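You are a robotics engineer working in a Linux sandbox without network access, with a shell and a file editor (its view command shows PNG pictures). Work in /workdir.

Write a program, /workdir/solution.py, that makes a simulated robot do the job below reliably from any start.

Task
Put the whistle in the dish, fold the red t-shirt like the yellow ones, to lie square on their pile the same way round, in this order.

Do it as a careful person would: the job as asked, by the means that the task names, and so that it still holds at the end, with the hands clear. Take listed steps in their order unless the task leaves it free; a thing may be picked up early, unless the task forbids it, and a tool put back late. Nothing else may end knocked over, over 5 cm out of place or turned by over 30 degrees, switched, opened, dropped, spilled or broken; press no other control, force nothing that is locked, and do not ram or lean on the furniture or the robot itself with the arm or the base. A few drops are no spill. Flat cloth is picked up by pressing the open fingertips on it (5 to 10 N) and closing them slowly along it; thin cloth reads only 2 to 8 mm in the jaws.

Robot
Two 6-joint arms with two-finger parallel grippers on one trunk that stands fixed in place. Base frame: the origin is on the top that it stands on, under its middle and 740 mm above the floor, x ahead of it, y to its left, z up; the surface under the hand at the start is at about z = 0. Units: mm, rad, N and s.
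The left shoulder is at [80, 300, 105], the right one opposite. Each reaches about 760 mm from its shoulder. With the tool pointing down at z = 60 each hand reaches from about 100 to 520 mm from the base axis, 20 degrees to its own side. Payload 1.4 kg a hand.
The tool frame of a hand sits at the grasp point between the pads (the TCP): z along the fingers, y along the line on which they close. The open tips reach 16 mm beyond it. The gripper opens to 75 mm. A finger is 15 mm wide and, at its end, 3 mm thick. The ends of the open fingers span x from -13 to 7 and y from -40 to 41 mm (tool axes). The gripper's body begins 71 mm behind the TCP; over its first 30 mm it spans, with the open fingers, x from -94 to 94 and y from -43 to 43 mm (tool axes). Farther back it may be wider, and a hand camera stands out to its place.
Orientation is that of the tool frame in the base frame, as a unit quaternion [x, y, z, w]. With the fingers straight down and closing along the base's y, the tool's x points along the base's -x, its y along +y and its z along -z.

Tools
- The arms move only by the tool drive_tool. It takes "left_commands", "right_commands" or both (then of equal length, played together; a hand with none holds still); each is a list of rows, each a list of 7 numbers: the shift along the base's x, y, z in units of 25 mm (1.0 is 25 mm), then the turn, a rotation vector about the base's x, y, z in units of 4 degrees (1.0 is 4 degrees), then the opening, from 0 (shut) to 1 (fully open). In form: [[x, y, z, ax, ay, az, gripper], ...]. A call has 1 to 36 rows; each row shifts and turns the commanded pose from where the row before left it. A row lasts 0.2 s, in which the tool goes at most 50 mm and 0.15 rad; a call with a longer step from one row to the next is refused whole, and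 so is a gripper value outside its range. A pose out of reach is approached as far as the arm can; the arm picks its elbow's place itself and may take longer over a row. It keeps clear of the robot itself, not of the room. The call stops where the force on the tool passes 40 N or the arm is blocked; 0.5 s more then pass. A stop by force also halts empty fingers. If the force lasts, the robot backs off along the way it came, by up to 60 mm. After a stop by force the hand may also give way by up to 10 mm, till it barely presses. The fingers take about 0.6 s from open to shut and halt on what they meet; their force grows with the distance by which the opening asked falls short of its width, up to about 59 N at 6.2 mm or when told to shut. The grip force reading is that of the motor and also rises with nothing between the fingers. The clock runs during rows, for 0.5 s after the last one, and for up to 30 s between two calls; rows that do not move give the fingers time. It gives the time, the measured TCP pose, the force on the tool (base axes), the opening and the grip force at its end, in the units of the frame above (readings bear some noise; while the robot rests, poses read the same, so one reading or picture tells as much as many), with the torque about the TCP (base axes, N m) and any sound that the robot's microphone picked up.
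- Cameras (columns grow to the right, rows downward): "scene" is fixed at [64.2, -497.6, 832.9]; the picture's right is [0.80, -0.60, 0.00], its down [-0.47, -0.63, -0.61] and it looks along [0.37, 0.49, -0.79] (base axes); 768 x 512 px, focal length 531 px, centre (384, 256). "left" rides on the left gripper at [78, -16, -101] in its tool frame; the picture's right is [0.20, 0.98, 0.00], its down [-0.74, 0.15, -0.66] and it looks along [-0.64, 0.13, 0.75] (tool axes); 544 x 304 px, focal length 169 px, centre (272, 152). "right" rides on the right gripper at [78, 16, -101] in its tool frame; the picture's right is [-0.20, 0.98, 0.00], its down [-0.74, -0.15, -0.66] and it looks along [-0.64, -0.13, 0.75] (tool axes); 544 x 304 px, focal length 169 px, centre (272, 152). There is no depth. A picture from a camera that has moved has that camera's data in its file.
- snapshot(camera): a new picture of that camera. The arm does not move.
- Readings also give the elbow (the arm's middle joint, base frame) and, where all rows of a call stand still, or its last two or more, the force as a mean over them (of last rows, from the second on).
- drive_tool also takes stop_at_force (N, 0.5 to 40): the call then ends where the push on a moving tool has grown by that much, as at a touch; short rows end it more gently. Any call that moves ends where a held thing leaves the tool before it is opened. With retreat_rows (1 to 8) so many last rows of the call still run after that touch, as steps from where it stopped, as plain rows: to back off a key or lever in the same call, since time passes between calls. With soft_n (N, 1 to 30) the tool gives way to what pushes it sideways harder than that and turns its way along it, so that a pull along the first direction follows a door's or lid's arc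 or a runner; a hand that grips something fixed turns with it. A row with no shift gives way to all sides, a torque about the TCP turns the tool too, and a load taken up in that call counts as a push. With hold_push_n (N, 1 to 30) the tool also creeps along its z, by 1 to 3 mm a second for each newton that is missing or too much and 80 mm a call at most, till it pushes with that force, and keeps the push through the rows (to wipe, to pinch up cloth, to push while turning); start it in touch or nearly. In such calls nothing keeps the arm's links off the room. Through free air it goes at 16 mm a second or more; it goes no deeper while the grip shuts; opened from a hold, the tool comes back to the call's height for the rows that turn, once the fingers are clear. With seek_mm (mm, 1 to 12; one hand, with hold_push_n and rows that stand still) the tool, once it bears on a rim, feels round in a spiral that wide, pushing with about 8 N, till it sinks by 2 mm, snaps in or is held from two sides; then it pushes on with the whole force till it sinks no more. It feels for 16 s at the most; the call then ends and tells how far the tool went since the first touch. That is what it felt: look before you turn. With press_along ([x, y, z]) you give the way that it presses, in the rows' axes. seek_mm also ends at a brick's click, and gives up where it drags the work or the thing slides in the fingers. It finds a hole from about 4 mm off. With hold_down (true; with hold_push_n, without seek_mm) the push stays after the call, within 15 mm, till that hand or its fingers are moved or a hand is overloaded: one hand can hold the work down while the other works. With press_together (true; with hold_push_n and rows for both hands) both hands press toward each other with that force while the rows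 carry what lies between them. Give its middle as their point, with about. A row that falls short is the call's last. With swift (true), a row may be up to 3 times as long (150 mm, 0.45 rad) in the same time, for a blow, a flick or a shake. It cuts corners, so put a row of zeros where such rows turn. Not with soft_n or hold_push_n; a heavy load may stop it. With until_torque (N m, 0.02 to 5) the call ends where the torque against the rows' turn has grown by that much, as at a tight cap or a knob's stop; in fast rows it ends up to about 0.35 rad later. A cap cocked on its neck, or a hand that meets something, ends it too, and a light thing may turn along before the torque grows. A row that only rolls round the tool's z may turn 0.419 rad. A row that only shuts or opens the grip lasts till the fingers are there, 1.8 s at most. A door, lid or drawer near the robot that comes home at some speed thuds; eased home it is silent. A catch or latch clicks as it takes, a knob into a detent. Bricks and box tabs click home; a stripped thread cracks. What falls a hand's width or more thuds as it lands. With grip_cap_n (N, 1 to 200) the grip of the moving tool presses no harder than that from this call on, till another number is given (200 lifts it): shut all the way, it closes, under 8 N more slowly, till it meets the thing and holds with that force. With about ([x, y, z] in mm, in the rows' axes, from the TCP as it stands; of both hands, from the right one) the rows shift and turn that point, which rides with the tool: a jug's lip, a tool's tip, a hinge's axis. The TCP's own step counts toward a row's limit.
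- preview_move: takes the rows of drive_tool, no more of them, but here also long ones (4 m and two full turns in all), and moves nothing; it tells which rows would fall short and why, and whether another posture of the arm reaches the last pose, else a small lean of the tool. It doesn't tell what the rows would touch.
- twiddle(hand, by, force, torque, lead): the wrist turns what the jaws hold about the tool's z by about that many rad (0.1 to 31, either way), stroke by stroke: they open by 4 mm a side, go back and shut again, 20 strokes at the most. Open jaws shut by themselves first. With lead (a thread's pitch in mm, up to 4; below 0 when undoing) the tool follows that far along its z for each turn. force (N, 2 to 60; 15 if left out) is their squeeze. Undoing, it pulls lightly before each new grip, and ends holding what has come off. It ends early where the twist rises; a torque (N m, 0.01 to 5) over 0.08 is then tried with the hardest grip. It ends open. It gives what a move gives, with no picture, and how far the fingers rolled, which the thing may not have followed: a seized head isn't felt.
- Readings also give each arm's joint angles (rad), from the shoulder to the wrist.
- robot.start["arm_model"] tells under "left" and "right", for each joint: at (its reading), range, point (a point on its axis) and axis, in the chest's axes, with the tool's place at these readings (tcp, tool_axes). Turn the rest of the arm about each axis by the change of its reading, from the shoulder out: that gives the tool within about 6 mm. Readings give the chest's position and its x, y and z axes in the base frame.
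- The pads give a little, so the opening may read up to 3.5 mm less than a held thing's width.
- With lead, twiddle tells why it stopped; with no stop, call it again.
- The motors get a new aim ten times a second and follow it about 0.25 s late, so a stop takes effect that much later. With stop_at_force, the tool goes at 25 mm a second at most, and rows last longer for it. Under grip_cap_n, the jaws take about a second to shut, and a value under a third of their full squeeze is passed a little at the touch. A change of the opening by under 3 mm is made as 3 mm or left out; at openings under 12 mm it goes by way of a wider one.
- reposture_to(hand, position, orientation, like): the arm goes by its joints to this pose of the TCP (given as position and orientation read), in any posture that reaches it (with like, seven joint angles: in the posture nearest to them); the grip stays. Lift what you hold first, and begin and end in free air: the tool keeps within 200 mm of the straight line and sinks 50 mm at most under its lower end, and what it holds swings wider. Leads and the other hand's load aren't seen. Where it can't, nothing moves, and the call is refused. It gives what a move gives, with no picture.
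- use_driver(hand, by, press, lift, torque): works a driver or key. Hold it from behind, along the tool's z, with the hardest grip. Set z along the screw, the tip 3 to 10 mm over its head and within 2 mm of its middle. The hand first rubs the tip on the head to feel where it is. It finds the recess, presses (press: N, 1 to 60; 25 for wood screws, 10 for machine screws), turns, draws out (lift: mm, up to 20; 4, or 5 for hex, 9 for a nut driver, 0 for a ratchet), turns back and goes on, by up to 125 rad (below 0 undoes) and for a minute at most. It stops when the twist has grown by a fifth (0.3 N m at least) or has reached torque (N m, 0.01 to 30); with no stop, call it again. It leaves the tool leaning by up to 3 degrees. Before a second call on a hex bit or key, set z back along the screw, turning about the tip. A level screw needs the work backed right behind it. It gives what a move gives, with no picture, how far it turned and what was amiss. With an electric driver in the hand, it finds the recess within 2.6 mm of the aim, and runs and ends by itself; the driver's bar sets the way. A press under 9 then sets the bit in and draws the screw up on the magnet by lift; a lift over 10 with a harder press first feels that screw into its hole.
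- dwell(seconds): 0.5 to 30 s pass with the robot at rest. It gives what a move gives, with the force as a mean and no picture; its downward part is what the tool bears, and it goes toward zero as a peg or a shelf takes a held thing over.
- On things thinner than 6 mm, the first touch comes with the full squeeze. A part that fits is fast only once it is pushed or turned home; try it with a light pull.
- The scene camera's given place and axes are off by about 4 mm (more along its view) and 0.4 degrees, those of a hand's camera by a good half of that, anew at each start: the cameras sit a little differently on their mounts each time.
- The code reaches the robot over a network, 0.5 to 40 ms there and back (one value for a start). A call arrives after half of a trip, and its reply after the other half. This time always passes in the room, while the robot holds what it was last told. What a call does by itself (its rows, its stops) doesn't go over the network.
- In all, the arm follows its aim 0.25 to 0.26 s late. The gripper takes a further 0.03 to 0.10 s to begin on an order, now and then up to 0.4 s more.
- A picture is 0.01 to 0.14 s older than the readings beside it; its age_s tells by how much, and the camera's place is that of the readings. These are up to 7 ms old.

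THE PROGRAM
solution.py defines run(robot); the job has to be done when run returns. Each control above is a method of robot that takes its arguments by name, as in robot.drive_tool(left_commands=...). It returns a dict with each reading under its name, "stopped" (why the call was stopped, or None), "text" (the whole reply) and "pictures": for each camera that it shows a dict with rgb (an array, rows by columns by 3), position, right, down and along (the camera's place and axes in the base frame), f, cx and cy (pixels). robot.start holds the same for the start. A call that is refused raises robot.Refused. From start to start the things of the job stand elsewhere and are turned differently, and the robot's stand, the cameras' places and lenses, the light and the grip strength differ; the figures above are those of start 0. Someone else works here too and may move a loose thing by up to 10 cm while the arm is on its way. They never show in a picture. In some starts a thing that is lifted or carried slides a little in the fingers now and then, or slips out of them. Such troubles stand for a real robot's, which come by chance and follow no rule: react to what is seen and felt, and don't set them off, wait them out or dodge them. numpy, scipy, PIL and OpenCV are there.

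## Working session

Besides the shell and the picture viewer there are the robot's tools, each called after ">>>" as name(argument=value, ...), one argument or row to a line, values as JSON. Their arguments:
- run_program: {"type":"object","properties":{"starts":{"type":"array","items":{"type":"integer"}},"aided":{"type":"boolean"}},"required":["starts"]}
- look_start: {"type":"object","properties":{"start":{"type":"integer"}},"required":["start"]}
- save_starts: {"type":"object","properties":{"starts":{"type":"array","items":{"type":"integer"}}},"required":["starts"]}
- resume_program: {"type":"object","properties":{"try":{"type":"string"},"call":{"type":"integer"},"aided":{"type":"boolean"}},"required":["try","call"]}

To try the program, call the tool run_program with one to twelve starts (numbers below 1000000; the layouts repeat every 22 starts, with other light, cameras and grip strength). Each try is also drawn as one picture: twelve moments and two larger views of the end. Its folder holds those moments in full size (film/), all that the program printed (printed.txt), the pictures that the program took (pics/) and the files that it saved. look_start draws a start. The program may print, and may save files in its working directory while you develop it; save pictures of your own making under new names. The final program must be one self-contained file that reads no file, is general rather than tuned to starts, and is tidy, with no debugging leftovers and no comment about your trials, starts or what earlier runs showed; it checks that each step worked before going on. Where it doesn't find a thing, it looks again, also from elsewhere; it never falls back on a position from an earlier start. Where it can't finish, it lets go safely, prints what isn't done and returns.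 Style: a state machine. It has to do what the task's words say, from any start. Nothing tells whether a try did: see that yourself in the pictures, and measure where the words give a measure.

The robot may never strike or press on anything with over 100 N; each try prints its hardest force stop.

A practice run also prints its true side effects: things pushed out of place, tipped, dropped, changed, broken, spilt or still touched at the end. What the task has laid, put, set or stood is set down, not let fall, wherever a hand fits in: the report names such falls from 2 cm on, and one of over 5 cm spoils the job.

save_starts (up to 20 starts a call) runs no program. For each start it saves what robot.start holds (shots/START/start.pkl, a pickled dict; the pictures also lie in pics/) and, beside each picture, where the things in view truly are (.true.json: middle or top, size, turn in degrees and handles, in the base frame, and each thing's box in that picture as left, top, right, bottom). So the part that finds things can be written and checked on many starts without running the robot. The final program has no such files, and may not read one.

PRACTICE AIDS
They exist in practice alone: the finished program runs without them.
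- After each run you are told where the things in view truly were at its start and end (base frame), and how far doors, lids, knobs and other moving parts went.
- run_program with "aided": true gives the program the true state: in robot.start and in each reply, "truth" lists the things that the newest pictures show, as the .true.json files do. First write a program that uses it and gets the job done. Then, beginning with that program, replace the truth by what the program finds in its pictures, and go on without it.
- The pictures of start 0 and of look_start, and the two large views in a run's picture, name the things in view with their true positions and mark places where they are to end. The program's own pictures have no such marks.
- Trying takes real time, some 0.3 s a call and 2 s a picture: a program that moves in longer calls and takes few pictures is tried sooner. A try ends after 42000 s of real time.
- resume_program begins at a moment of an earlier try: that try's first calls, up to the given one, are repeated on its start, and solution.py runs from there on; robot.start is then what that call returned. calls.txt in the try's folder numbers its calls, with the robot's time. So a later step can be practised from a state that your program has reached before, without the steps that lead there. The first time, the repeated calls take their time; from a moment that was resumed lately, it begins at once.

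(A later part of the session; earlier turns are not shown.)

```bash
cd /workdir && cat src/job.py
```

```text
X, Y = vec(1, 0, 0), vec(0, 1, 0)
FOLD_U = 92.0

# Joint angles from which the hand cameras overlook the table: the first pair suits the shirt, the second the pile and the dish.
LOOKOUTS = ({"left": vec(0.19, 0.05, 0.91, 1.38, 0.93, -1.7), "right": vec(-1.25, -0.16, 1.25, 1.38, -0.39, 1.66)},
            {"left": vec(0.45, 0.08, 1.05, 1.32, 0.63, -1.65), "right": vec(-0.13, -0.16, 1.49, 1.32, -0.68, 1.43)},
            {"left": vec(-0.3, -0.2, 1.1, 1.38, 0.5, -1.5), "right": vec(-1.6, -0.3, 1.3, 1.38, -0.2, 1.6)},
            {"left": vec(-0.04, -0.18, 1.1, 1.33, -0.15, 1.65), "right": vec(-0.26, -0.23, 1.18, 1.31, 0.09, 1.72)})

# A way to hang the shirt from two spots and lay it out again. length: between the hands, at most;
# drop: how far it hangs down; flap: what the left hand turns over at the end.
Lay = namedtuple("Lay", "name spots length drop flap", defaults=(0,))


def pair(left, right):
    return {"left": left, "right": right}


class Job:
    """The state machine. Each state is a method that returns the name of the next one."""

    def __init__(self, robot):
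        self.robot = robot
        self.arms = Arms(robot)
        self.plan = self.arms.plan
        self.eyes = Eyes(self.arms)
        self.pile = self.dish = self.whistle = self.held = self.cloth = self.fit = self.choice = None
        self.front = 0.0
        self.history = []
        self.failures = 0
        self.whistle_done = self.shirt_done = False

    def run(self):
        state = "survey"
        for _ in range(MAX_STATES):
            log("STATE", state)
            try:
                state = getattr(self, state)()
            except (Stuck, self.robot.Refused) as trouble:
                log("TROUBLE", trouble)
                self.failures += 1
                state = self.recover()
            if state == "done" or self.failures > 10:
                break
        self.let_go()
        if not self.whistle_done:
            print("Not done: the whistle is not in the dish.")
        if not self.shirt_done:
            print("Not done: the red t-shirt does not lie neatly folded on the pile.")

    def recover(self):
        if self.held and self.arms.width("left") > 10 and self.failures < 6:
            return "place_whistle"
        self.let_go()
        return "inspect" if self.whistle_done else "find_whistle" if self.pile else "survey"

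    # ---- Looking

    def look(self, lookout=0):
        self.arms.travel({h: Pose(*self.arms.kin[h].forward(q), 0.0 if h == "left" and self.held else 0.3)
                          for h, q in LOOKOUTS[lookout].items()})
        pictures = []
        for camera in ("scene",) + HANDS:
            pictures.append(self.eyes.picture(camera))
            self.eyes.learn(pictures[-1])
        return pictures

    def table(self):
        return TABLE.points[..., 0] < self.front - 12

    def free_table(self):
        return self.table() & ~self.pile.holds(TABLE.points, 40)

    def search(self, find, area, pictures):
        """Find a thing, with more pictures from other places where need be."""
        thing = find(pictures, area) or find(pictures[1:], area)
        for lookout in (3, 2, 0):
            if thing is None:
                more = self.look(lookout)
                pictures = pictures + more
                thing = find(pictures, area) or find(more, area) or find(more[1:], area)
        if thing is None:
            raise Stuck("a thing is not in sight")
        return thing

    def keep_off(self):
        self.plan.blocks = [self.pile._replace(half=self.pile.half + 12, top=PILE_TOP + 5), self.dish]

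    def left_limit(self):
        """How far to the left the shirt may be spread."""
        return min(self.pile.corners()[:, 1].min() - 45, self.dish.corners()[:, 1].min() - 25, 60)

    def survey(self):
        self.eyes.learn(self.eyes.picture("scene"))
        pictures = self.look(0) + self.look(1)
        self.front = front_edge(pictures)
        self.pile = self.search(find_pile, self.table(), pictures)
        log("pile", self.pile, "front", self.front)
        return "find_whistle"

    # ---- Moving

    def reading(self, hand, point):
        """What the hand's position reads when it truly is at this point."""
        return point - self.eyes.error(hand, point)

    def stop(self, points, azimuths, tips=None):
        return {h: Pose(self.reading(h, p), self.plan.easy(h, p, azimuths[h], (tips or {}).get(h, 0)), 0.0)
                for h, p in points.items()}

    def rehearse(self, poses):
        """Hover over poses that the hands are to reach later, to see how far off their readings are there."""
        self.arms.hover({h: p._replace(grip=0.3) for h, p in poses.items()}, 45)
        for hand in poses:
            picture = self.eyes.picture(hand)
            log("  rehearse", hand, picture.trust, self.eyes.error(hand, self.arms.pose(hand).position))

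    def let_go(self):
        """Lower what the hands may hold, open them and lift them clear."""
        arms = self.arms
        for hand in HANDS:
            try:
                arms.settle([hand])
                pose = arms.aim[hand]
                if pose.grip == 0 and arms.width(hand) > 1 and pose.position[2] > 50:
                    point = at_height(self.whistle.centre, 22) if self.held else at_height(pose.position, 40)
                    if not self.held and any(block.holds(point, 60) for block in self.plan.blocks):
                        point = vec(330, self.left_limit() - (60 if hand == "left" else 220), 40)
                    low = self.stop({hand: point}, {hand: arms.kin[hand].azimuth(point)})[hand]
                    middle = low._replace(position=at_height(low.position, max(pose.position[2] * 0.7, 140)))
                    arms.move(*self.plan.track({hand: pose}, [{hand: middle}, {hand: low}]), by_joints=True)
                if arms.aim[hand].position[2] < 150 or arms.grip[hand] == 0:
                    arms.release([hand], 0.45)
            except (Stuck, self.robot.Refused) as trouble:
                log("TROUBLE in let_go", trouble)
        self.held = None

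    # ---- The whistle

    def close_look(self, find, thing, grip, distance):
        """Hover by a thing with the left hand until its camera shows the thing where it was expected."""
        for _ in range(4):
            point = self.reading("left", thing.centre) + 24 * UP
            axes = self.plan.astride("left", point, thing.yaw, self.held and self.held.axes)
            self.arms.hover({"left": Pose(point - axes @ vec(18, 0, distance), axes, grip)}, 0, 50)
            area = self.free_table() & (norm(TABLE.points - thing.centre) < 190)
            pictures = [self.eyes.picture("left")]
            found = find(pictures, area) or find(pictures + [self.eyes.picture("scene")], area)
            log("close", thing, found)
            if found and norm(found.centre - thing.centre) < 25 and abs(wrap(found.yaw - thing.yaw, np.pi)) < 0.35:
                return found
            before, thing = thing, found or self.search(find, self.free_table(), self.look(1))
            if not found and norm(thing.centre - before.centre) < 12:
                return thing
        raise Stuck("a thing does not stay put")

    def touch_down(self, thing, z, grip):
        """Lower the left hand over a thing to this height, and on until it touches."""
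        arms = self.arms
        point = thing.centre - self.eyes.error("left", arms.pose("left").position) + z * UP
        pose = Pose(point, self.plan.astride("left", point, thing.yaw, self.held and self.held.axes), grip)
        arms.hover({"left": pose}, 42, 50)
        arms.move({"left": pose._replace(position=point + 24 * UP)}, pace=(10, 0.14))
        arms.arrive({"left": arms.aim["left"]})
        arms.move({"left": arms.aim["left"]._replace(position=arms.aim["left"].position - 19 * UP)}, pace=(10, 0.14))
        arms.play([{"left": arms.aim["left"]}] * 7, hold_push_n=3, press_along=[0, 0, -1])
        arms.settle(["left"], 6.0)

    def find_whistle(self):
        pictures = self.look(1)
        self.dish = self.search(find_dish, self.free_table(), pictures)
        self.whistle = self.search(find_whistle, self.free_table(), pictures)
        self.keep_off()
        log("whistle", self.whistle, "dish", self.dish)
        self.whistle_done = self.dish.holds(self.whistle.centre, -14)
        if not self.whistle_done:
            return "pick_whistle"
        self.failures = 0
        return "done" if self.shirt_done else "inspect"

    def pick_whistle(self):
        arms = self.arms
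        self.whistle = self.close_look(find_whistle, self.whistle, 0.65, 95)
        self.touch_down(self.whistle, 16, 0.65)
        arms.move(arms.shifted(["left"], 3 * UP))
        arms.play([{"left": arms.aim["left"]._replace(grip=0.0)}], grip_cap_n=20)
        if not 10 < arms.width("left") < 30:
            arms.release(["left"], 0.65)
            raise Stuck("the whistle is not in the jaws")
        self.held = arms.pose("left")
        arms.move(arms.shifted(["left"], 35 * UP), pace=(20, 0.14))
        return "place_whistle"

    def place_whistle(self):
        self.dish = self.close_look(find_dish, self.dish, 0.0, 150)
        self.arms.check_hold(["left"])
        self.touch_down(self.dish, self.held.position[2] + 4, 0.0)
        self.held = None
        self.arms.release(["left"], 0.42)
        return "find_whistle"

    # ---- Spreading the shirt

    def inspect(self):
        """Look at the shirt and choose the next step."""
        last = self.history[-1] if self.history and self.failures < 3 else None
        pictures = self.look(0)
        self.cloth = Cloth(View(pictures, 6))
        for lookout in (1, 2):
            if self.cloth.hidden > (0.02 if last in ("first side", "second side", "half") else 0.08):
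                pictures += self.look(lookout)
                self.cloth = Cloth(View(pictures, 6))
        self.pile = find_pile(pictures, self.table()) or self.pile
        self.dish = find_dish(pictures, self.free_table()) or self.dish
        self.keep_off()
        self.fit = max((Fit(self.cloth, shape) for shape in SHAPES), key=lambda fit: fit.score)
        dump(self, pictures)
        if last == "half" and self.squared(222, 18):
            return "stack"
        if last == "second side" and self.squared(425, 30):
            return "fold_in_half"
        if last == "first side" and self.half_folded():
            return "fold_second_side"
        if len(self.history) >= MAX_ACTIONS:
            return "done"
        for self.choice in self.lays(last):
            if self.can_lay(self.choice):
                return "lay"
        return "drag_out"

    def did(self, name):
        self.history.append(name)
        self.failures = 0
        return "inspect"

    def spot(self, edge, inward=None, depth=27, **how):
        inward = self.cloth.inward(edge) if inward is None else inward
        return Spot.edge(edge + (depth + 4 * (self.failures % 3)) * inward, bearing(inward), **how)

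    def corner(self, place, outward):
        """The spot for the cloth's corner near a place of the fitted shape."""
        return self.spot(self.cloth.extreme(self.fit.rotation @ unit((*outward, 0)), self.fit.place(vec(*place, 0))))

    def edge(self, place):
        return self.spot(self.cloth.nearest_edge(self.fit.place(vec(*place, 0))))

    def hem_corner(self):
        """The spot for the far hem corner, taken from the side."""
        return self.spot(self.cloth.nearest_edge(self.fit.place(vec(150, -24, 0))), -self.fit.rotation[:, 0], 24,
                         play=0.3, tilt=0.15)

    def lays(self, last):
        """Ways to go on from how the shirt lies, the best first."""
        fit, cloth = self.fit, self.cloth
        shape = fit.shape if fit.score > (0.25 if last == "sleeves" else 0.42) and last else None
        twice = self.history[-2:] == [last] * 2
        if shape is SIDEWAYS and cloth.face_up and fit.score > 0.74:
            hem, shoulder = self.hem_corner(), Spot.pinch(fit.place(vec(FOLD_U, -378, 0)), bearing(fit.rotation[:, 0]), 0.3)
            yield Lay("first side", pair(hem, shoulder), (hem.point - shoulder.point) @ fit.rotation[:, 1] + 6, 340, 58)
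        if shape is SIDEWAYS and not cloth.face_up and not twice:
            for place in ((82, -412), (110, -397)):
                yield Lay("side", pair(self.corner((150, 0), (1, 1)), self.edge(place)), 385, 350)
        if shape is SIDEWAYS:
            yield Lay("diagonal", pair(self.corner((-125, 0), (-1, 1)), self.corner((248, -310), (1, -0.2))), 480, 295)
        if shape is HEM_LEFT:
            for place in ((268, -295), (255, -325), (240, -355)):
                yield Lay("side", pair(self.corner((0, 0), (-0.3, 1)), self.edge(place)), 390, 345)
        if shape is BY_SLEEVES:
            yield Lay("diagonal", pair(self.corner((335, 150), (1, 1)), self.corner((0, -238), (-0.2, -1))), 480, 295)
        if last == "ends" or (shape is HEM_RIGHT and last != "sleeves"):
            tips = cloth.extreme(unit((-0.4, 1, 0))), cloth.extreme(unit((1, -0.3 if shape is HEM_RIGHT else 0.25, 0)))
            if norm(tips[0] - tips[1]) > 300:
                yield Lay("sleeves", pair(*map(self.spot, tips)), 480, 355)
        if last == "drag":
            tips = cloth.ends()
            if norm(tips[0] - tips[1]) > (410 if twice else 450):
                yield Lay("ends", pair(*map(self.spot, tips)), 480, 330)

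    def lay_ends(self, lay, length):
        """Where the hands come down."""
        y = min(self.left_limit() - 30, -25 if lay.flap else np.inf)
        x = 60 + np.sqrt(max(120 ** 2 - (y - length + 300) ** 2, (88 if lay.flap else 68) ** 2))
        return pair(vec(x, y, 30 + lay.flap), vec(x, y - length, 30))

    def within_reach(self, hand, point):
        """The point, drawn in along x as far as the arm needs."""
        offset = point - self.arms.kin[hand].base - 105 * UP
        return point - X * max(offset[0] - np.sqrt(max(695 ** 2 - offset[1] ** 2 - offset[2] ** 2, 100 ** 2)), 0)

    def plan_grasps(self, spots, later):
        return self.plan.grasps({h: s._replace(point=self.reading(h, s.point)) for h, s in spots.items()}, later)

    def plan_lift(self, lay):
        span = lay.spots["left"].point - lay.spots["right"].point
        swing = wrap(np.pi / 2 - bearing(span))
        ends = self.lay_ends(lay, lay.length)
        slack = max(lay.length - norm(span), 0) / 2
        tops = {h: vec(410, ends[h][1] + sign * slack, ends[h][2] + lay.drop + 45) for h, sign in pair(-1, 1).items()}
        grasps, cost = self.plan_grasps(lay.spots, {h: (tops[h], swing) for h in HANDS})
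        stops = self.plan.track({h: g.pose for h, g in grasps.items()}, [
            self.stop({h: at_height(lay.spots[h].point * (1 - s) + tops[h] * s, 30 + (tops[h][2] - 30) * rise) for h in HANDS},
                      {h: grasps[h].azimuth + swing * s for h in HANDS})
            for s, rise in ((0.02, 0.1), (0.15, 0.35), (0.35, 0.6), (0.55, 0.8), (0.8, 0.95), (1, 1))])
        return grasps, stops, {h: grasps[h].azimuth + swing for h in HANDS}, cost + self.plan.risk(stops)

    def can_lay(self, lay):
        if any(spot.point[0] > self.front - 20 or self.pile.holds(spot.point, 50) for spot in lay.spots.values()):
            return False
        try:
            cost = self.plan_lift(lay)[-1]
        except Stuck:
            cost = np.inf
        log("option", lay.name, [s.point.round()[:2] for s in lay.spots.values()], round(cost, 2))
        return cost < 3.5

    def grasp(self, grasps, height=60):
        """Hover, correct the aim by the hands' cameras, make sure that the shirt still lies there, and take it."""
        aimed = {h: self.eyes.error(h, at_height(g.pose.position, 0)) for h, g in grasps.items()}
        self.arms.hover({h: g.pose for h, g in grasps.items()}, height)
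        for hand, grasp in grasps.items():
            view = View([self.eyes.picture(hand)], 6)
            near = view.seen & (norm(TABLE.points - grasp.pose.position) < 130) & (np.abs(self.cloth.depth) > 22)
            wrong = near & (view.red != self.cloth.mask) & ~TABLE.grown(self.cloth.print, 15)
            shift = aimed[hand] - self.eyes.error(hand, self.arms.pose(hand).position)
            log("  aim", hand, shift.round(), "wrong", round(wrong.sum() / max(near.sum(), 1), 2), near.sum())
            if wrong.sum() > 0.25 * near.sum() > 50 and not self.failures:
                raise Stuck("the shirt has moved")
            grasps[hand] = grasp._replace(pose=grasp.pose._replace(position=grasp.pose.position + shift))
        self.arms.take(grasps)

    def lift(self, stops, pace):
        self.arms.play(self.arms.path(stops[0], by_joints=True), slack=80)
        self.arms.settle(stops[0])
        self.arms.move(*stops[1:], pace=pace, by_joints=True)
        self.arms.check_hold(stops[0])

    def span(self):
        left, right = (self.arms.pose(h).position for h in HANDS)
        return norm(left + self.eyes.error("left", left) - right - self.eyes.error("right", right))

    def stretch(self, length):
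        """Part the hands until the cloth is taut or this long. Returns how far apart they can be."""
        arms = self.arms
        while (before := self.span()) < length - 8:
            step = min((length - before) / 2, 13)
            arms.move({h: arms.aim[h]._replace(position=arms.aim[h].position + sign * step * Y)
                       for h, sign in pair(1, -1).items()})
            pull = (arms.read("right", "force") - arms.read("left", "force"))[1] / 2
            if pull > 8 or self.span() - before < 2 or (pull > 2.4 and self.span() - before < 1.5 * step):
                return self.span() - 8
        return min(self.span(), length)

    def lay(self):
        """Hang the shirt from two points and draw it toward the robot while it comes down."""
        arms, lay = self.arms, self.choice
        grasps, stops, azimuths, _ = self.plan_lift(lay)
        self.grasp(grasps)
        self.lift(stops, (70, 0.25))
        length = lay.length if lay.flap else self.stretch(lay.length)
        ends = self.lay_ends(lay, length)
        x = min(self.within_reach(h, p + vec(lay.drop + 70, 0, lay.drop + 30))[0] for h, p in ends.items())
        rise = vec(min(x, self.front + 30) - ends["left"][0], 0, lay.drop + 30)
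        log("lay", length, ends, rise)
        stops = [self.stop({h: p + rise * s for h, p in ends.items()}, azimuths) for s in (1, 0.75, 0.5, 0.25, 0)]
        if lay.flap:
            stops += [self.stop({**ends, "left": ends["left"] + vec((lay.flap + 15) * np.sin(a), 0, lay.flap * (np.cos(a) - 1))},
                                azimuths, {"left": 0.4 * a * Y}) for a in (0.8, 1.57)]
        stops = self.plan.track(arms.aim, stops)
        rows = arms.path(stops[0], pace=(48, 0.2), by_joints=True)
        rows += rows[-1:] * 4
        arms.play(rows + arms.through(stops[1:], rows[-1], pace=(55, 0.22), by_joints=True))
        arms.check_hold(HANDS)
        arms.release(HANDS)
        return self.did(lay.name)

    def drag_spots(self):
        """Where one hand may take the shirt, the best first: a loose end, else anywhere inside its outline."""
        cloth = self.cloth
        beside = self.table() & ~self.pile.holds(TABLE.points, 55) & ~self.dish.holds(TABLE.points, 35)
        if self.failures < 2:
            if not self.history:
                tip = cloth.extreme(Y)
            else:
                tip = cloth.ends()[1] if self.history[-1] == "drag" else cloth.extreme(X)
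            if TABLE.sample(beside, tip[None]):
                yield self.spot(tip, play=1.0)
        for area, z in ((beside, 0), (self.pile.holds(TABLE.points, -30), PILE_TOP)):
            depth = np.minimum(cloth.depth, self.front - 35 - TABLE.points[..., 0]) * area
            inner = TABLE.points[depth > np.clip(depth.max() - 5, 15, 28)]
            for k in range(4 if len(inner) else 0):
                way = heading(2.0 * (len(self.history) + self.failures + k))
                yield Spot.pinch(at_height(inner[(inner @ way).argmax()], z))

    def plan_drag(self):
        end = vec(330, self.left_limit() - 45, 40)
        top = end + vec(0, -520, 520)
        for spot in self.drag_spots():
            up = [at_height(spot.point * (1 - s) + top * s, z + spot.point[2] * (1 - s))
                  for s, z in ((0, 80), (0.1, 220), (0.4, 400), (1, top[2]))]
            try:
                grasps, cost = self.plan_grasps({"right": spot}, {"right": (top, 0)})
                if cost < 3.5:
                    return grasps, self.plan.track({"right": grasps["right"].pose}, [
                        self.stop({"right": p}, {"right": grasps["right"].azimuth})
                        for p in up + [top + (end - top) * s for s in (0.25, 0.5, 0.75, 1)]])
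            except Stuck:
                continue
        raise Stuck("the shirt is out of reach")

    def drag_out(self):
        """Lift the shirt by one point and lay it out in a line, so that a far corner comes to its end."""
        grasps, stops = self.plan_drag()
        self.grasp(grasps, 100)
        self.lift(stops[:4], (90, 0.28))
        self.arms.move(*stops[4:], pace=(65, 0.25), by_joints=True)
        self.arms.check_hold(["right"])
        self.arms.release(["right"], 0.45)
        return self.did("drag")

    # ---- Folding

    def first_fold(self):
        """A point of the folded edge, the direction across the shirt, and how far in the collar's middle lies."""
        fit = self.fit
        near = [self.cloth.extreme(-fit.rotation[:, 0], fit.place(vec(-FOLD_U, y, 0)), 60) for y in (-340, -50)]
        across = np.cross(unit(near[1] - near[0]), UP)
        return near[0], across, (fit.place(vec(0, -412, 0)) - near[0]) @ across

    def half_folded(self):
        if self.fit.shape is not SIDEWAYS or self.cloth.face_up:
            return False
        edge, across, collar = self.first_fold()
        hem = (self.fit.place(vec(150, 0, 0)) - edge) @ across
        log("first fold: collar", collar, "hem", hem, self.cloth.area)
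        return self.fit.score > 0.68 and abs(collar - FOLD_U) < 22 and abs(hem - 150 - FOLD_U) < 35

    def squared(self, length, tolerance):
        """Whether the shirt is a tidy rectangle of this length and of the pile's width."""
        box = self.cloth.box(np.pi / 2)
        log("squared", box, self.cloth.excess(box), self.cloth.cover(box))
        return (abs(2 * box.half[0] - length) < tolerance and abs(box.half[1] - FOLD_U) < 11
                and self.cloth.excess(box).max() < 24 and self.cloth.cover(box) > 0.9)

    def turn_over(self, spots, goals, drag=0 * X):
        """Carry two spots of an edge in an arc to their goals, like the page of a book; drag the shirt first."""
        inward = unit(sum(spots[h].point + drag - goals[h] for h in HANDS))

        def arc(grasps):
            places = [(0.6, share * drag) for share in np.linspace(0, 1, int(norm(drag) / 50) + 2)]
            places += [(a, drag) for a in np.linspace(0.6, np.pi, 7)[1:]]
            spans = {h: goals[h] - s.point - drag for h, s in spots.items()}
            return self.plan.track({h: g.pose for h, g in grasps.items()}, [
                self.stop({h: s.point + shift + spans[h] * (1 - np.cos(a)) / 2 + (28 + 0.45 * norm(spans[h]) * np.sin(a)) * UP
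                           for h, s in spots.items()}, {h: g.azimuth for h, g in grasps.items()},
                          dict.fromkeys(HANDS, np.cross(inward, UP) * np.interp(a, (0.6, 2.6), (0, 0.7))))
                for a, shift in places])

        later = {h: (p, 0) for h, p in goals.items()}
        self.rehearse(arc(self.plan_grasps(spots, later)[0])[-1])
        grasps, cost = self.plan_grasps(spots, later)
        self.grasp(grasps)
        stops = arc(grasps)
        log("turn", [s.point.round() for s in spots.values()], goals, drag, cost, self.plan.risk(stops))
        poses(stops)
        self.lift(stops, (35, 0.2))
        self.arms.arrive(stops[-1])
        peek(self)
        self.arms.release(HANDS)

    def fold_second_side(self):
        edge, across, collar = self.first_fold()
        width = np.clip(2 * collar, 174, 186)
        spots = pair(self.hem_corner(), Spot.pinch(self.fit.place(vec(205, -300, 0)), bearing(across), 0.4))
        goals = {h: s.point - 2 * across * ((s.point - edge) @ across - width) for h, s in spots.items()}
        goals["left"] -= 10 * across
        self.turn_over(spots, goals)
        return self.did("second side")

    def end_spots(self, box, sign, depth):
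        """Spots at the two corners of one end of the folded shirt, taken from its sides: the far one for the left hand."""
        outward, across = sign * heading(box.yaw), heading(box.yaw - np.pi / 2)
        reach, spots = self.cloth.points @ outward, {}
        for hand, side in pair(across, -across).items():
            offset = self.cloth.points @ side
            end = reach[np.abs(offset - box.centre @ side - box.half[1] + 30) < 8].max()
            edge = offset[np.abs(reach - end + depth + 5) < 12].max()
            spots[hand] = Spot.edge((edge - 25) * side + (end - depth) * outward, bearing(-side - 0.3 * outward), 0.3, 0.42)
        return spots

    def fold_in_half(self):
        """Draw the strip to the left by its hem, into the reach of both hands, and lay the hem on the shoulders."""
        box = self.cloth.box(np.pi / 2)
        along = heading(box.yaw)
        drag = along * max(min(self.left_limit() + 10, 40) - box.centre[1], 0)
        self.turn_over(self.end_spots(box, 1, 27), {h: s.point + drag for h, s in self.end_spots(box, -1, 24).items()}, drag)
        return self.did("half")

    def stack(self):
        """Lift the folded shirt by its fold, set its collar on the pile's near edge and lay it away from the robot."""
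        arms, box = self.arms, self.cloth.box(np.pi / 2)
        spots = self.end_spots(box, 1, 27)
        start, half = (spots["left"].point + spots["right"].point) / 2, (spots["left"].point - spots["right"].point) / 2
        hang = box.local(start)[0] + box.half[0]
        pile = self.pile = self.search(find_pile, self.table(), self.look(1))
        out, swing = heading(pile.yaw), wrap(pile.yaw + np.pi - box.yaw)
        final = turn(pile.yaw * UP) @ (half @ turn(box.yaw * UP) * vec(1, -1, 0))
        upright = pile.centre - (box.half[0] + 10) * out + (pile.top + hang + 15) * UP
        upright += out * max(122 - norm((upright + final - arms.kin["left"].base)[:2]), 0)
        end = pile.centre + (hang - box.half[0]) * out + (pile.top + 32) * UP

        def route(grasps):
            def both(centre, share=1.0, tip=0.0):
                arm = turn(swing * share * UP) @ half * (1 - share) + turn(swing * (share - 1) * UP) @ final * share
                return self.stop(pair(centre + arm, centre - arm), {h: g.azimuth + swing * share for h, g in grasps.items()},
                                 dict.fromkeys(HANDS, np.cross(UP, out) * tip))

            top, over = start - 0.6 * hang * heading(box.yaw) + (hang + 105) * UP, upright + 30 * (UP + out)
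            return self.plan.track({h: g.pose for h, g in grasps.items()}, [
                *(both(start + (top - start) * vec(s * s, s * s, s), 0) for s in (0.2, 0.45, 0.7, 1)),
                *(both(top + (over - top) * vec(s * s, s, s), min(1.25 * s, 1)) for s in (0.2, 0.4, 0.6, 0.8, 1)),
                *(both(upright + (end - upright) * s + 18 * np.sin(np.pi * s) * (UP + out), 1, 0.5 * s)
                  for s in np.linspace(0, 1, 6))])

        later = pair((end + final, swing), (end - final, swing))
        self.rehearse(route(self.plan_grasps(spots, later)[0])[-1])
        grasps, cost = self.plan_grasps(spots, later)
        self.grasp(grasps)
        stops = route(grasps)
        log("stack", [s.point.round() for s in spots.values()], hang, pile, end, cost, self.plan.risk(stops))
        poses(stops)
        self.lift(stops[:9], (35, 0.2))
        peek(self)
        arms.move(*stops[9:], pace=(28, 0.2), by_joints=True)
        arms.check_hold(HANDS)
        arms.arrive(stops[-1])
        peek(self)
        arms.release(HANDS)
        self.did("stack")
        return "check_pile"

    def check_pile(self):
        pictures = self.look(1) + self.look(3)
        cloth = self.cloth = Cloth(View(pictures, PILE_TOP + 6))
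        box = cloth.box(self.pile.yaw)
        misses = np.abs(self.pile.local(box.corners())[:, :2]) - FOLDED_HALF
        log("ON PILE", box, self.pile, misses, cloth.excess(box), cloth.cover(box), cloth.face_up)
        dump(self, pictures, PILE_TOP + 6)
        self.shirt_done = (cloth.face_up and np.abs(misses).max() < 22 and cloth.excess(box).max() < 16
                           and cloth.cover(box) > 0.92)
        if STOP_ON_PILE and not self.shirt_done: return "done"  # DEV
        return "find_whistle" if self.shirt_done else "inspect"


def run(robot):
    Job(Traced(robot)).run()
```

```bash
cd /workdir && cat src/vision.py src/things.py src/shirt.py
```

```text
class Grid:
    """Square cells over a part of the table; the first index runs along x, the second along y."""

    def __init__(self, low, high, cell):
        self.low, self.cell = at_height(low, 0), cell
        steps = [np.arange(a, b, cell) for a, b in zip(low[:2], high[:2])]
        self.points = np.stack(np.meshgrid(*steps, [0.0], indexing="ij"), axis=-1)[:, :, 0]

    def sample(self, image, points, order=0):
        index = np.moveaxis((points - self.low)[..., :2], -1, 0) / self.cell
        return ndimage.map_coordinates(image.astype(np.float32), index, order=order, mode="nearest")

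    def depth(self, mask):
        """Distance to the outline of the mask: above zero inside it, below zero outside."""
        inside, outside = (cv2.distanceTransform(np.uint8(m), cv2.DIST_L2, 5) for m in (mask, ~mask))
        return np.where(mask, inside - 0.5, 0.5 - outside) * self.cell

    def disc(self, radius):
        size = 2 * int(radius / self.cell + 0.5) + 1
        return cv2.getStructuringElement(cv2.MORPH_ELLIPSE, (size, size))

    def opened(self, mask, radius):
        return cv2.morphologyEx(np.uint8(mask), cv2.MORPH_OPEN, self.disc(radius)) > 0

    def closed(self, mask, radius):
        return cv2.morphologyEx(np.uint8(mask), cv2.MORPH_CLOSE, self.disc(radius)) > 0

    def grown(self, mask, radius):
        return cv2.dilate(np.uint8(mask), self.disc(radius)) > 0

    def rectangle(self, mask):
        """The tightest rectangle round a mask, with the bearing of its long side."""
        centre, size, angle = cv2.minAreaRect(np.float32(self.points[mask][:, :2]))
        angle = np.radians(angle) + (np.pi / 2 if size[0] < size[1] else 0)
        return Block(at_height(centre, 0), wrap(angle, np.pi), (vec(max(size), min(size)) + self.cell) / 2, 0.0)

    def hull(self, mask):
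        cells = np.int32(np.argwhere(mask)[:, ::-1])
        return cv2.fillConvexPoly(np.zeros(mask.shape, np.uint8), cv2.convexHull(cells), 1) > 0


TABLE = Grid((40, -800), (680, 500), 2.5)


def blobs(mask):
    """The connected parts of a mask, largest first."""
    labels, count = ndimage.label(mask)
    sizes = np.bincount(labels.ravel())[1:]
    return [labels == k + 1 for k in np.argsort(-sizes)[:min(count, 8)]]


class Picture:
    """A camera picture, with the robot's own parts blanked out."""

    def __init__(self, data, balls, radii, gripper=None):
        self.rgb = np.float32(data["rgb"])
        self.position = np.array(data["position"], float)
        self.axes = np.array([data["right"], data["down"], data["along"]], float)
        self.focal, self.centre = data["f"], vec(data["cx"], data["cy"]) - 0.5
        self.neutral, self.trust = np.zeros(3), 1.0
        self.clear = np.full(self.rgb.shape[:2], 255, np.uint8)
        for pixel, depth, radius in zip(*self.project(balls), radii):
            if depth > radius + 20:
                stretch = np.hypot(1, norm(pixel - self.centre) / self.focal)
                cv2.circle(self.clear, np.int32(pixel).tolist(), int((radius + 8) * self.focal / depth * stretch), 0, -1)
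        if gripper is not None:
            hull = cv2.convexHull(np.int32(self.project(gripper)[0]))
            cv2.fillConvexPoly(self.clear, hull, 0)
            cv2.polylines(self.clear, [hull], True, 0, 9)

    def project(self, points):
        local = (points - self.position) @ self.axes.T
        return self.centre + self.focal * local[..., :2] / np.maximum(local[..., 2:], 1), local[..., 2]

    def flatten(self, grid, z):
        """Logarithms of the colours seen on the level z, against the table top's own, and how well
        each cell is seen (0: not at all)."""
        points = grid.points + z * UP
        pixels, depth = self.project(points)
        pixels = np.float32(np.clip(pixels, -9, 9999))
        colours = cv2.remap(self.rgb, pixels, None, cv2.INTER_LINEAR, borderMode=cv2.BORDER_REPLICATE)
        seen = (cv2.remap(self.clear, pixels, None, cv2.INTER_LINEAR) == 255) & (depth > 1)
        distance = norm(points - self.position)
        steepness = (self.position[2] - z) / distance
        quality = seen * (steepness > 0.35) * steepness ** 2 * self.focal / distance
        return np.log(colours + 8) - self.neutral, self.trust * quality

    def table_colour(self):
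        """The commonest grey on the table, or None where too little of it shows."""
        colours, quality = self.flatten(TABLE, 0)
        colours = colours[(quality > 0) & (np.abs(TABLE.points[..., 0] - 305) < 195)]
        colours = colours[np.abs(np.diff(colours)).max(axis=1) < 0.25]
        return np.median(colours, axis=0) if len(colours) > 500 else None


class View:
    """What pictures show on one level, sorted by colour; each cell comes from those that see it best."""

    def __init__(self, pictures, z, grid=TABLE):
        self.grid = grid
        colours, quality = (np.array(a) for a in zip(*(picture.flatten(grid, z) for picture in pictures)))
        weights = quality[..., None] ** 3
        colours = (colours * weights).sum(axis=0) / (weights.sum(axis=0) + 1e-12)
        self.quality = quality.max(axis=0)
        self.seen = self.quality > 0
        self.light = colours.mean(axis=-1)
        red_green, green_blue = colours[..., 0] - colours[..., 1], colours[..., 1] - colours[..., 2]
        grey = (np.abs(red_green) < 0.22) & (np.abs(green_blue) < 0.22)
        self.red = self.seen & (red_green - green_blue > 0.35) & (red_green > 0.45)
        self.yellow = self.seen & (green_blue - red_green > 0.25) & (green_blue > 0.45)
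        self.warmth = self.seen * np.minimum(red_green + green_blue, 4 * np.minimum(red_green, green_blue + 0.05))
        self.whiteness = self.seen * (self.light - np.abs(red_green) / 2 - np.abs(green_blue))
        self.bare = self.seen & grey & (np.abs(self.light) < 0.4)

    def grain(self):
        """The fine pattern of the bare table top, and where that shows."""
        bare = np.float32(~self.grid.grown(~self.bare, 8))
        fine, coarse = (cv2.GaussianBlur(np.float32(self.light) * bare, (0, 0), s)
                        / (cv2.GaussianBlur(bare, (0, 0), s) + 1e-6) for s in (1.2, 7))
        return np.clip(fine - coarse, -0.05, 0.05) * bare, bare


class Eyes:
    """Takes pictures, and finds where a hand camera truly is from the pattern of the table top."""

    POLE = np.outer(np.arange(30, 900, 25), UP)
    POLE_RADII = np.where(POLE[:, 2] < 130, 45, 18)
    ARM_RADII = np.maximum(Kinematics.RADII, 38)

    def __init__(self, arms):
        self.arms = arms
        self.neutral = {}
        self.grain, self.weight = np.zeros((2,) + TABLE.points.shape[:2], np.float32)
        self.errors = {h: [] for h in HANDS}

    def picture(self, camera):
        data = self.arms.robot.snapshot(camera=camera)["pictures"][camera]
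        balls = [self.arms.kin[h].balls(self.arms.joints(h))[:12 if h == camera else None] for h in HANDS]
        radii = [self.ARM_RADII[:len(b)] for b in balls]
        picture = Picture(data, np.vstack(balls + [self.POLE]), np.concatenate(radii + [self.POLE_RADII]),
                          self.gripper_hull(camera) if camera in HANDS else None)
        if self.neutral.get(camera) is None:
            self.neutral[camera] = picture.table_colour()
        if self.neutral[camera] is not None:
            picture.neutral = self.neutral[camera]
        if camera in HANDS:
            tcp = self.arms.pose(camera).position
            local = picture.axes @ (tcp - picture.position)
            if self.register(picture):
                self.errors[camera].append((tcp, picture.position + local @ picture.axes - tcp))
            else:
                picture.trust = 0.3
                picture.position = picture.position + self.error(camera, tcp)
        return picture

    def error(self, hand, point):
        """How far along the table a hand near this point truly is from where it is read."""
        if not self.errors[hand]:
            return np.zeros(3)
        places, errors = np.swapaxes(self.errors[hand], 0, 1)
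        weights = 1 / (norm(places - point) ** 2 + 30 ** 2) ** 2
        return np.average(errors, axis=0, weights=weights) * vec(1, 1, 0)

    def gripper_hull(self, hand):
        pose, half = self.arms.pose(hand), self.arms.width(hand) / 2
        outline = ((5, half + 3, 12), (-14, half + 3, 16), (-2, half + 22, -62), (-80, half + 30, -55),
                   (-10, 62, -75), (-10, 55, -105), (-80, 55, -130))
        return pose.position + np.array([(x, side * y, z) for side in (-1, 1) for x, y, z in outline]) @ pose.axes.T

    def learn(self, picture):
        """Add the table's pattern from a picture of known pose, where none is known yet."""
        pattern, bare = View([picture], 0).grain()
        new = (bare > 0) & (self.weight == 0) & (picture.trust == 1)
        self.grain[new], self.weight[new] = pattern[new], 1

    def matches(self, picture, reach):
        """Points of the table as the picture places them, and where their pattern truly lies."""
        pattern, bare = View([picture], 0).grain()
        padded, side, pairs = np.pad(self.grain, reach), 12, []
        for i in range(side, len(bare) - side, 7):
            for j in range(side, len(bare[0]) - side, 7):
                patch = np.s_[i - side:i + side, j - side:j + side]
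                if bare[patch].mean() > 0.7 and self.weight[patch].mean() > 0.6:
                    window = padded[i - side:i + side + 2 * reach, j - side:j + side + 2 * reach]
                    _, score, _, at = cv2.minMaxLoc(cv2.matchTemplate(window, pattern[patch], cv2.TM_CCOEFF_NORMED))
                    if score > 0.45:
                        pairs.append(TABLE.points[i, j] + np.outer((0, TABLE.cell), vec(at[1] - reach, at[0] - reach, 0)))
        return np.swapaxes(np.reshape(pairs, (-1, 2, 3)), 0, 1)

    def register(self, picture):
        """Correct the picture's pose; tells whether that worked."""
        position, axes, change = picture.position, picture.axes, np.zeros(6)

        def pose(change):
            return position + 9 * change[:3], axes @ turn(0.06 * change[3:]).T

        def misses(change):
            place, turned = pose(change)
            world = rays @ turned
            return (place - world * place[2] / world[:, 2:] - true)[:, :2]

        def residuals(change, spread):
            miss = misses(change)
            return np.append(miss / np.hypot(spread, norm(miss))[:, None], change / 2)

        for reach, spreads in ((24, (25, 10, 5)), (8, (5, 3)), (4, (3,))):
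            seen, true = self.matches(picture, reach)
            if len(seen) < 12:
                break
            rays = (seen - picture.position) @ picture.axes.T
            for spread in spreads:
                change = optimize.least_squares(residuals, change, args=(spread,), max_nfev=30).x
            picture.position, picture.axes = pose(change)
        else:
            if (norm(misses(change)) < 3).sum() > max(10, 0.6 * len(seen)) and np.abs(change).max() < 4:
                return True
        picture.position, picture.axes = position, axes
        return False


WHISTLE_HALF, DISH_HALF, PILE_HALF = vec(27, 11), vec(51, 36), vec(108, 88)
WHISTLE_TOP, DISH_TOP, PILE_TOP = 22.0, 18.0, 50.0
FOLDED_HALF = vec(114, 94)


def find_box(strength, levels, half, limit):
    """The patch that stands out in strength and comes nearest to a rectangle of this size, or None."""
    best, area = None, 4 * half.prod() / TABLE.cell ** 2
    for level in levels:
        labels, _ = ndimage.label(strength > level, np.ones((3, 3)))
        sizes = np.bincount(labels.ravel())
        for label in np.flatnonzero((sizes > 0.3 * area) & (sizes < 2 * area)):
            patch = labels == label
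            box, hull = TABLE.rectangle(patch), TABLE.hull(patch)
            around = TABLE.grown(hull, 12) & ~TABLE.grown(hull, 5)
            misfit = (np.abs(box.half - half).sum() + 30 * max(0.85 - hull.sum() * TABLE.cell ** 2 / (4 * box.half.prod()), 0)
                      + 25 * (strength[around] > level - 0.08).mean())
            if misfit < limit:
                best, limit = box, misfit
    return best


def find_whistle(pictures, area):
    view = View(pictures, WHISTLE_TOP / 2)
    cloth = TABLE.grown(TABLE.opened(view.red | view.yellow, 20), 12)
    strength = np.where(area & view.seen & ~cloth, view.warmth, 9)
    box = find_box(strength, np.arange(0.25, 1.3, 0.1), WHISTLE_HALF, 17)
    return box and box._replace(top=WHISTLE_TOP)


def find_dish(pictures, area):
    view = View(pictures, DISH_TOP - 2)
    cloth = TABLE.closed(TABLE.opened(view.red | view.yellow, 15), 60)
    box = find_box(view.whiteness * (area & ~cloth), np.arange(0.08, 0.6, 0.05), DISH_HALF, 11)
    return box and box._replace(top=DISH_TOP)


def footprint(pictures, colour, levels, area):
    """The rectangle that a thick flat thing of this colour covers on all of the levels, or None."""
    parts = [blobs(TABLE.closed(TABLE.opened(getattr(View(pictures, z), colour) & area, 4), 15)) for z in levels]
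    common = all(parts) and np.all([TABLE.hull(part[0]) for part in parts], axis=0)
    return TABLE.rectangle(common) if np.any(common) else None


def find_pile(pictures, area):
    """The yellow pile, with its yaw pointing from the collar to the fold, or None."""
    box = footprint(pictures, "yellow", (PILE_TOP - 4, 14), area)
    if box is None or np.abs(box.half - PILE_HALF).max() > 14:
        return None
    view = View(pictures, PILE_TOP - 4)
    printed = box.local(TABLE.points[box.holds(TABLE.points, -20) & view.seen & ~view.yellow])[:, 0]
    return box._replace(yaw=wrap(box.yaw + np.pi * (printed.mean() < 0)), top=PILE_TOP) if len(printed) else None


def front_edge(pictures):
    """How far ahead the table top reaches."""
    bare = blobs(TABLE.opened(View(pictures, 0).bare, 8))
    return np.percentile(TABLE.points[bare[0]][:, 0], 99.5) + 12


class Cloth:
    """The red shirt as it lies on the table."""

    def __init__(self, view):
        parts = blobs(TABLE.closed(TABLE.opened(view.red, 3), 5))
        if not parts or parts[0].sum() * TABLE.cell ** 2 < 8000:
            raise Stuck("the red shirt is not in sight")
        near = TABLE.grown(parts[0], 30)
        red = np.any([part for part in parts if (part & near).any()], axis=0)
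        white = (view.whiteness > 0.2) & TABLE.closed(red, 75)
        self.mask = ndimage.binary_fill_holes(TABLE.closed(red | white, 5))
        self.print = TABLE.opened(self.mask & ~red & (view.light > np.median(view.light[red]) + 0.45), 3)
        self.points = TABLE.points[self.mask]
        self.centre = self.points.mean(axis=0)
        self.area = len(self.points) * TABLE.cell ** 2
        self.face_up = self.print.sum() * TABLE.cell ** 2 > 900
        self.depth = cv2.GaussianBlur(TABLE.depth(self.mask), (0, 0), 1.5)
        slope = -np.stack(np.gradient(self.depth), axis=-1)
        self.normals = slope / (norm(slope)[..., None] + 1e-6)
        rim = TABLE.grown(self.mask, 8) & ~self.mask
        self.hidden = (rim & ~view.seen).sum() / rim.sum()

    def extreme(self, outward, near=None, radius=50):
        """The cloth's farthest point in a direction, or the farthest one near a given point."""
        points = self.points
        if near is not None:
            distances = norm(points - near)
            points = points[distances < max(radius, distances.min() + 15)]
        reach = points @ outward
        return points[reach > reach.max() - 3].mean(axis=0)

    def nearest_edge(self, point):
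        rim = TABLE.points[np.abs(self.depth) < TABLE.cell]
        return rim[norm(rim - point).argmin()]

    def inward(self, point):
        return unit(self.points[norm(self.points - point) < 60].mean(axis=0) - point)

    def ends(self):
        """The two points that lie farthest apart, the left one first."""
        ways = heading(np.radians(np.arange(0, 180, 5)))
        way = ways[np.ptp(self.points @ ways.T, axis=0).argmax()]
        return self.extreme(way), self.extreme(-way)

    def box(self, yaw):
        """The rectangle that the cloth's straight edges follow, with its yaw nearest to the given one."""
        yaw += wrap(TABLE.rectangle(TABLE.opened(self.mask, 25)).yaw - yaw, np.pi / 2)
        local = self.points @ turn(yaw * UP)
        sides = np.zeros((2, 3))
        for k in (0, 1):
            lanes = [local[np.abs(local[:, 1 - k] - at) < 4, k] for at in np.percentile(local[:, 1 - k], range(10, 91, 8))]
            sides[:, k] = np.median([(lane.min() - 0.5, lane.max() + 0.5) for lane in lanes if len(lane)], axis=0)
        return Block(turn(yaw * UP) @ sides.mean(axis=0), yaw, (sides[1] - sides[0])[:2] / 2, 0.0)

    def excess(self, box):
        """How far the cloth sticks out of a rectangle, along it and across it."""
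        return np.abs(box.local(self.points)[:, :2]).max(axis=0) - box.half

    def cover(self, box):
        """The share of a rectangle that the cloth covers."""
        return self.mask[box.holds(TABLE.points)].mean()


def trace(corners, step):
    """Evenly spaced points round a counter-clockwise polygon, and the outward normals there."""
    points, normals = [], []
    for a, b in zip(corners, np.roll(corners, -1, axis=0)):
        count = max(round(norm(b - a) / step), 1)
        points += [a + (b - a) * (k + 0.5) / count for k in range(count)]
        normals += [np.cross(unit(b - a), UP)] * count
    return np.array(points), np.array(normals)


class Shape:
    """The outline of the shirt when it has been laid out in a certain way (x ahead, y to the left).

    The edge nearer than x = loose is the one that the hands let go of, and may lie anyhow."""

    def __init__(self, name, corners, loose, give):
        self.name, self.loose, self.give = name, loose, give
        self.corners = np.array(corners, float) @ np.eye(2, 3)
        outline, normals = trace(self.corners, 12)
        firm = outline[:, 0] > loose
        self.outline, self.normals = outline[firm], normals[firm]
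        self.middle = outline.mean(axis=0)
        self.knots = self.middle + np.array([(x, y, 0) for x in range(-180, 181, 120) for y in range(-240, 241, 120)])

    def basis(self, points):
        """The ways in which the shape can be bent, stretched and shifted."""
        bumps = np.exp(-(norm(points[..., None, :] - self.knots) / 130) ** 2)
        return np.concatenate([self.give * bumps, 0.006 * self.give * (points - self.middle)[..., :2],
                               30 + 0 * points[..., :1]], axis=-1)


SLANT = ((0, 0), (185, 150), (200, 120), (285, 130), (275, 275), (245, 350), (180, 425), (110, 455), (0, 490))
BY_SLEEVES = Shape("by sleeves", ((-15, -235), (15, -240), (75, -205), (85, -158), (335, -150), (335, 150), (85, 158),
                                  (75, 205), (15, 240), (-15, 235)), 0, 8)
HEM_RIGHT = Shape("hem right", SLANT, 5, 14)
HEM_LEFT = Shape("hem left", [(x, -y) for x, y in SLANT[::-1]], 5, 14)
SIDEWAYS = Shape("sideways", ((-115, -395), (-56, -427), (0, -412), (56, -427), (128, -388), (248, -310), (198, -232),
                              (155, -245), (150, 0), (-115, 0)), -70, 8)
SHAPES = (BY_SLEEVES, HEM_RIGHT, HEM_LEFT, SIDEWAYS)


class Fit:
    """A shape, placed and bent so as to follow the cloth's outline."""

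    def __init__(self, cloth, shape):
        self.cloth, self.shape = cloth, shape
        _, self.middle, angle = max((self.placing(a) for a in np.radians(np.arange(-30, 31, 5))), key=lambda p: p[0])
        self.rotation = turn(angle * UP)
        basis = shape.basis(shape.outline)
        self.bend = np.zeros((basis.shape[1], 2))
        for spread in (30, 30, 22, 22, 16, 16, 12, 12):
            depth, normals, agree = self.compare()
            weights = agree / (1 + (depth / np.where(depth > 0, 2 * spread, spread)) ** 2) ** 2 / 8 ** 2
            rows = (basis[:, :, None] * normals[:, None, :]).reshape(len(basis), -1)
            wanted = depth + rows @ self.bend.ravel()
            self.bend = np.linalg.solve((rows.T * weights) @ rows + np.eye(rows.shape[1]),
                                        (rows.T * weights) @ wanted).reshape(-1, 2)
        depth, _, agree = self.compare()
        self.matched = agree * np.exp(-(depth / 9) ** 2)
        region = self.region(self.place(trace(shape.corners, 10)[0]))
        near = ((TABLE.points - self.middle) @ self.rotation + shape.middle)[..., 0] < shape.loose + 20
        self.odd = ((region != cloth.mask) * np.where(near, 0.3, 1)).sum() / region.sum()
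        self.score = self.matched.mean() - 2 * self.odd - 0.005 * (self.bend ** 2).sum()

    def placing(self, angle):
        """Where the stiff shape fits best at this angle: how well, the place of its middle, the angle."""
        cloth, shape, cell, half = self.cloth, self.shape, 4 * TABLE.cell, 32
        edge = np.exp(-(cloth.depth / 22) ** 2)[..., None] * cloth.normals
        image = cv2.blur(np.float32(np.dstack([edge, cloth.mask])), (4, 4))[::4, ::4]
        rotation = turn(angle * UP)

        def cells(points):
            return np.int32(((points - shape.middle) @ rotation.T)[:, :2] / cell + half + 0.5)

        layers = np.zeros((3, 2 * half + 1, 2 * half + 1), np.float32)
        layers[(slice(2), *cells(shape.outline).T)] = (shape.normals @ rotation.T)[:, :2].T
        cv2.fillPoly(layers[2], [cells(shape.corners)[:, ::-1]], 0.2)
        image = np.pad(image, ((half, half), (half, half), (0, 0)))
        _, score, _, at = cv2.minMaxLoc(cv2.matchTemplate(image, np.dstack(layers), cv2.TM_CCORR))
        return score, TABLE.low + cell * vec(at[1], at[0], 0), angle

    def place(self, points):
        """Where points of the shape lie on the table."""
        return (self.middle + (points - self.shape.middle) @ self.rotation.T
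                + self.shape.basis(points) @ self.bend @ np.eye(2, 3))

    def region(self, points):
        cells = np.int32((points - TABLE.low)[:, 1::-1] / TABLE.cell + 0.5)
        return cv2.fillPoly(np.zeros(self.cloth.mask.shape, np.uint8), [cells], 1) > 0

    def compare(self):
        """For the shape's outline: how deep in the cloth, the cloth's normal, and how well they agree."""
        points = self.place(self.shape.outline)
        normals = np.stack([TABLE.sample(self.cloth.normals[..., k], points, 1) for k in (0, 1)], axis=-1)
        cosine = (normals * (self.shape.normals @ self.rotation.T)[:, :2]).sum(axis=-1)
        return TABLE.sample(self.cloth.depth, points, 1), normals, np.clip((cosine - 0.6) / 0.25, 0, 1)
```

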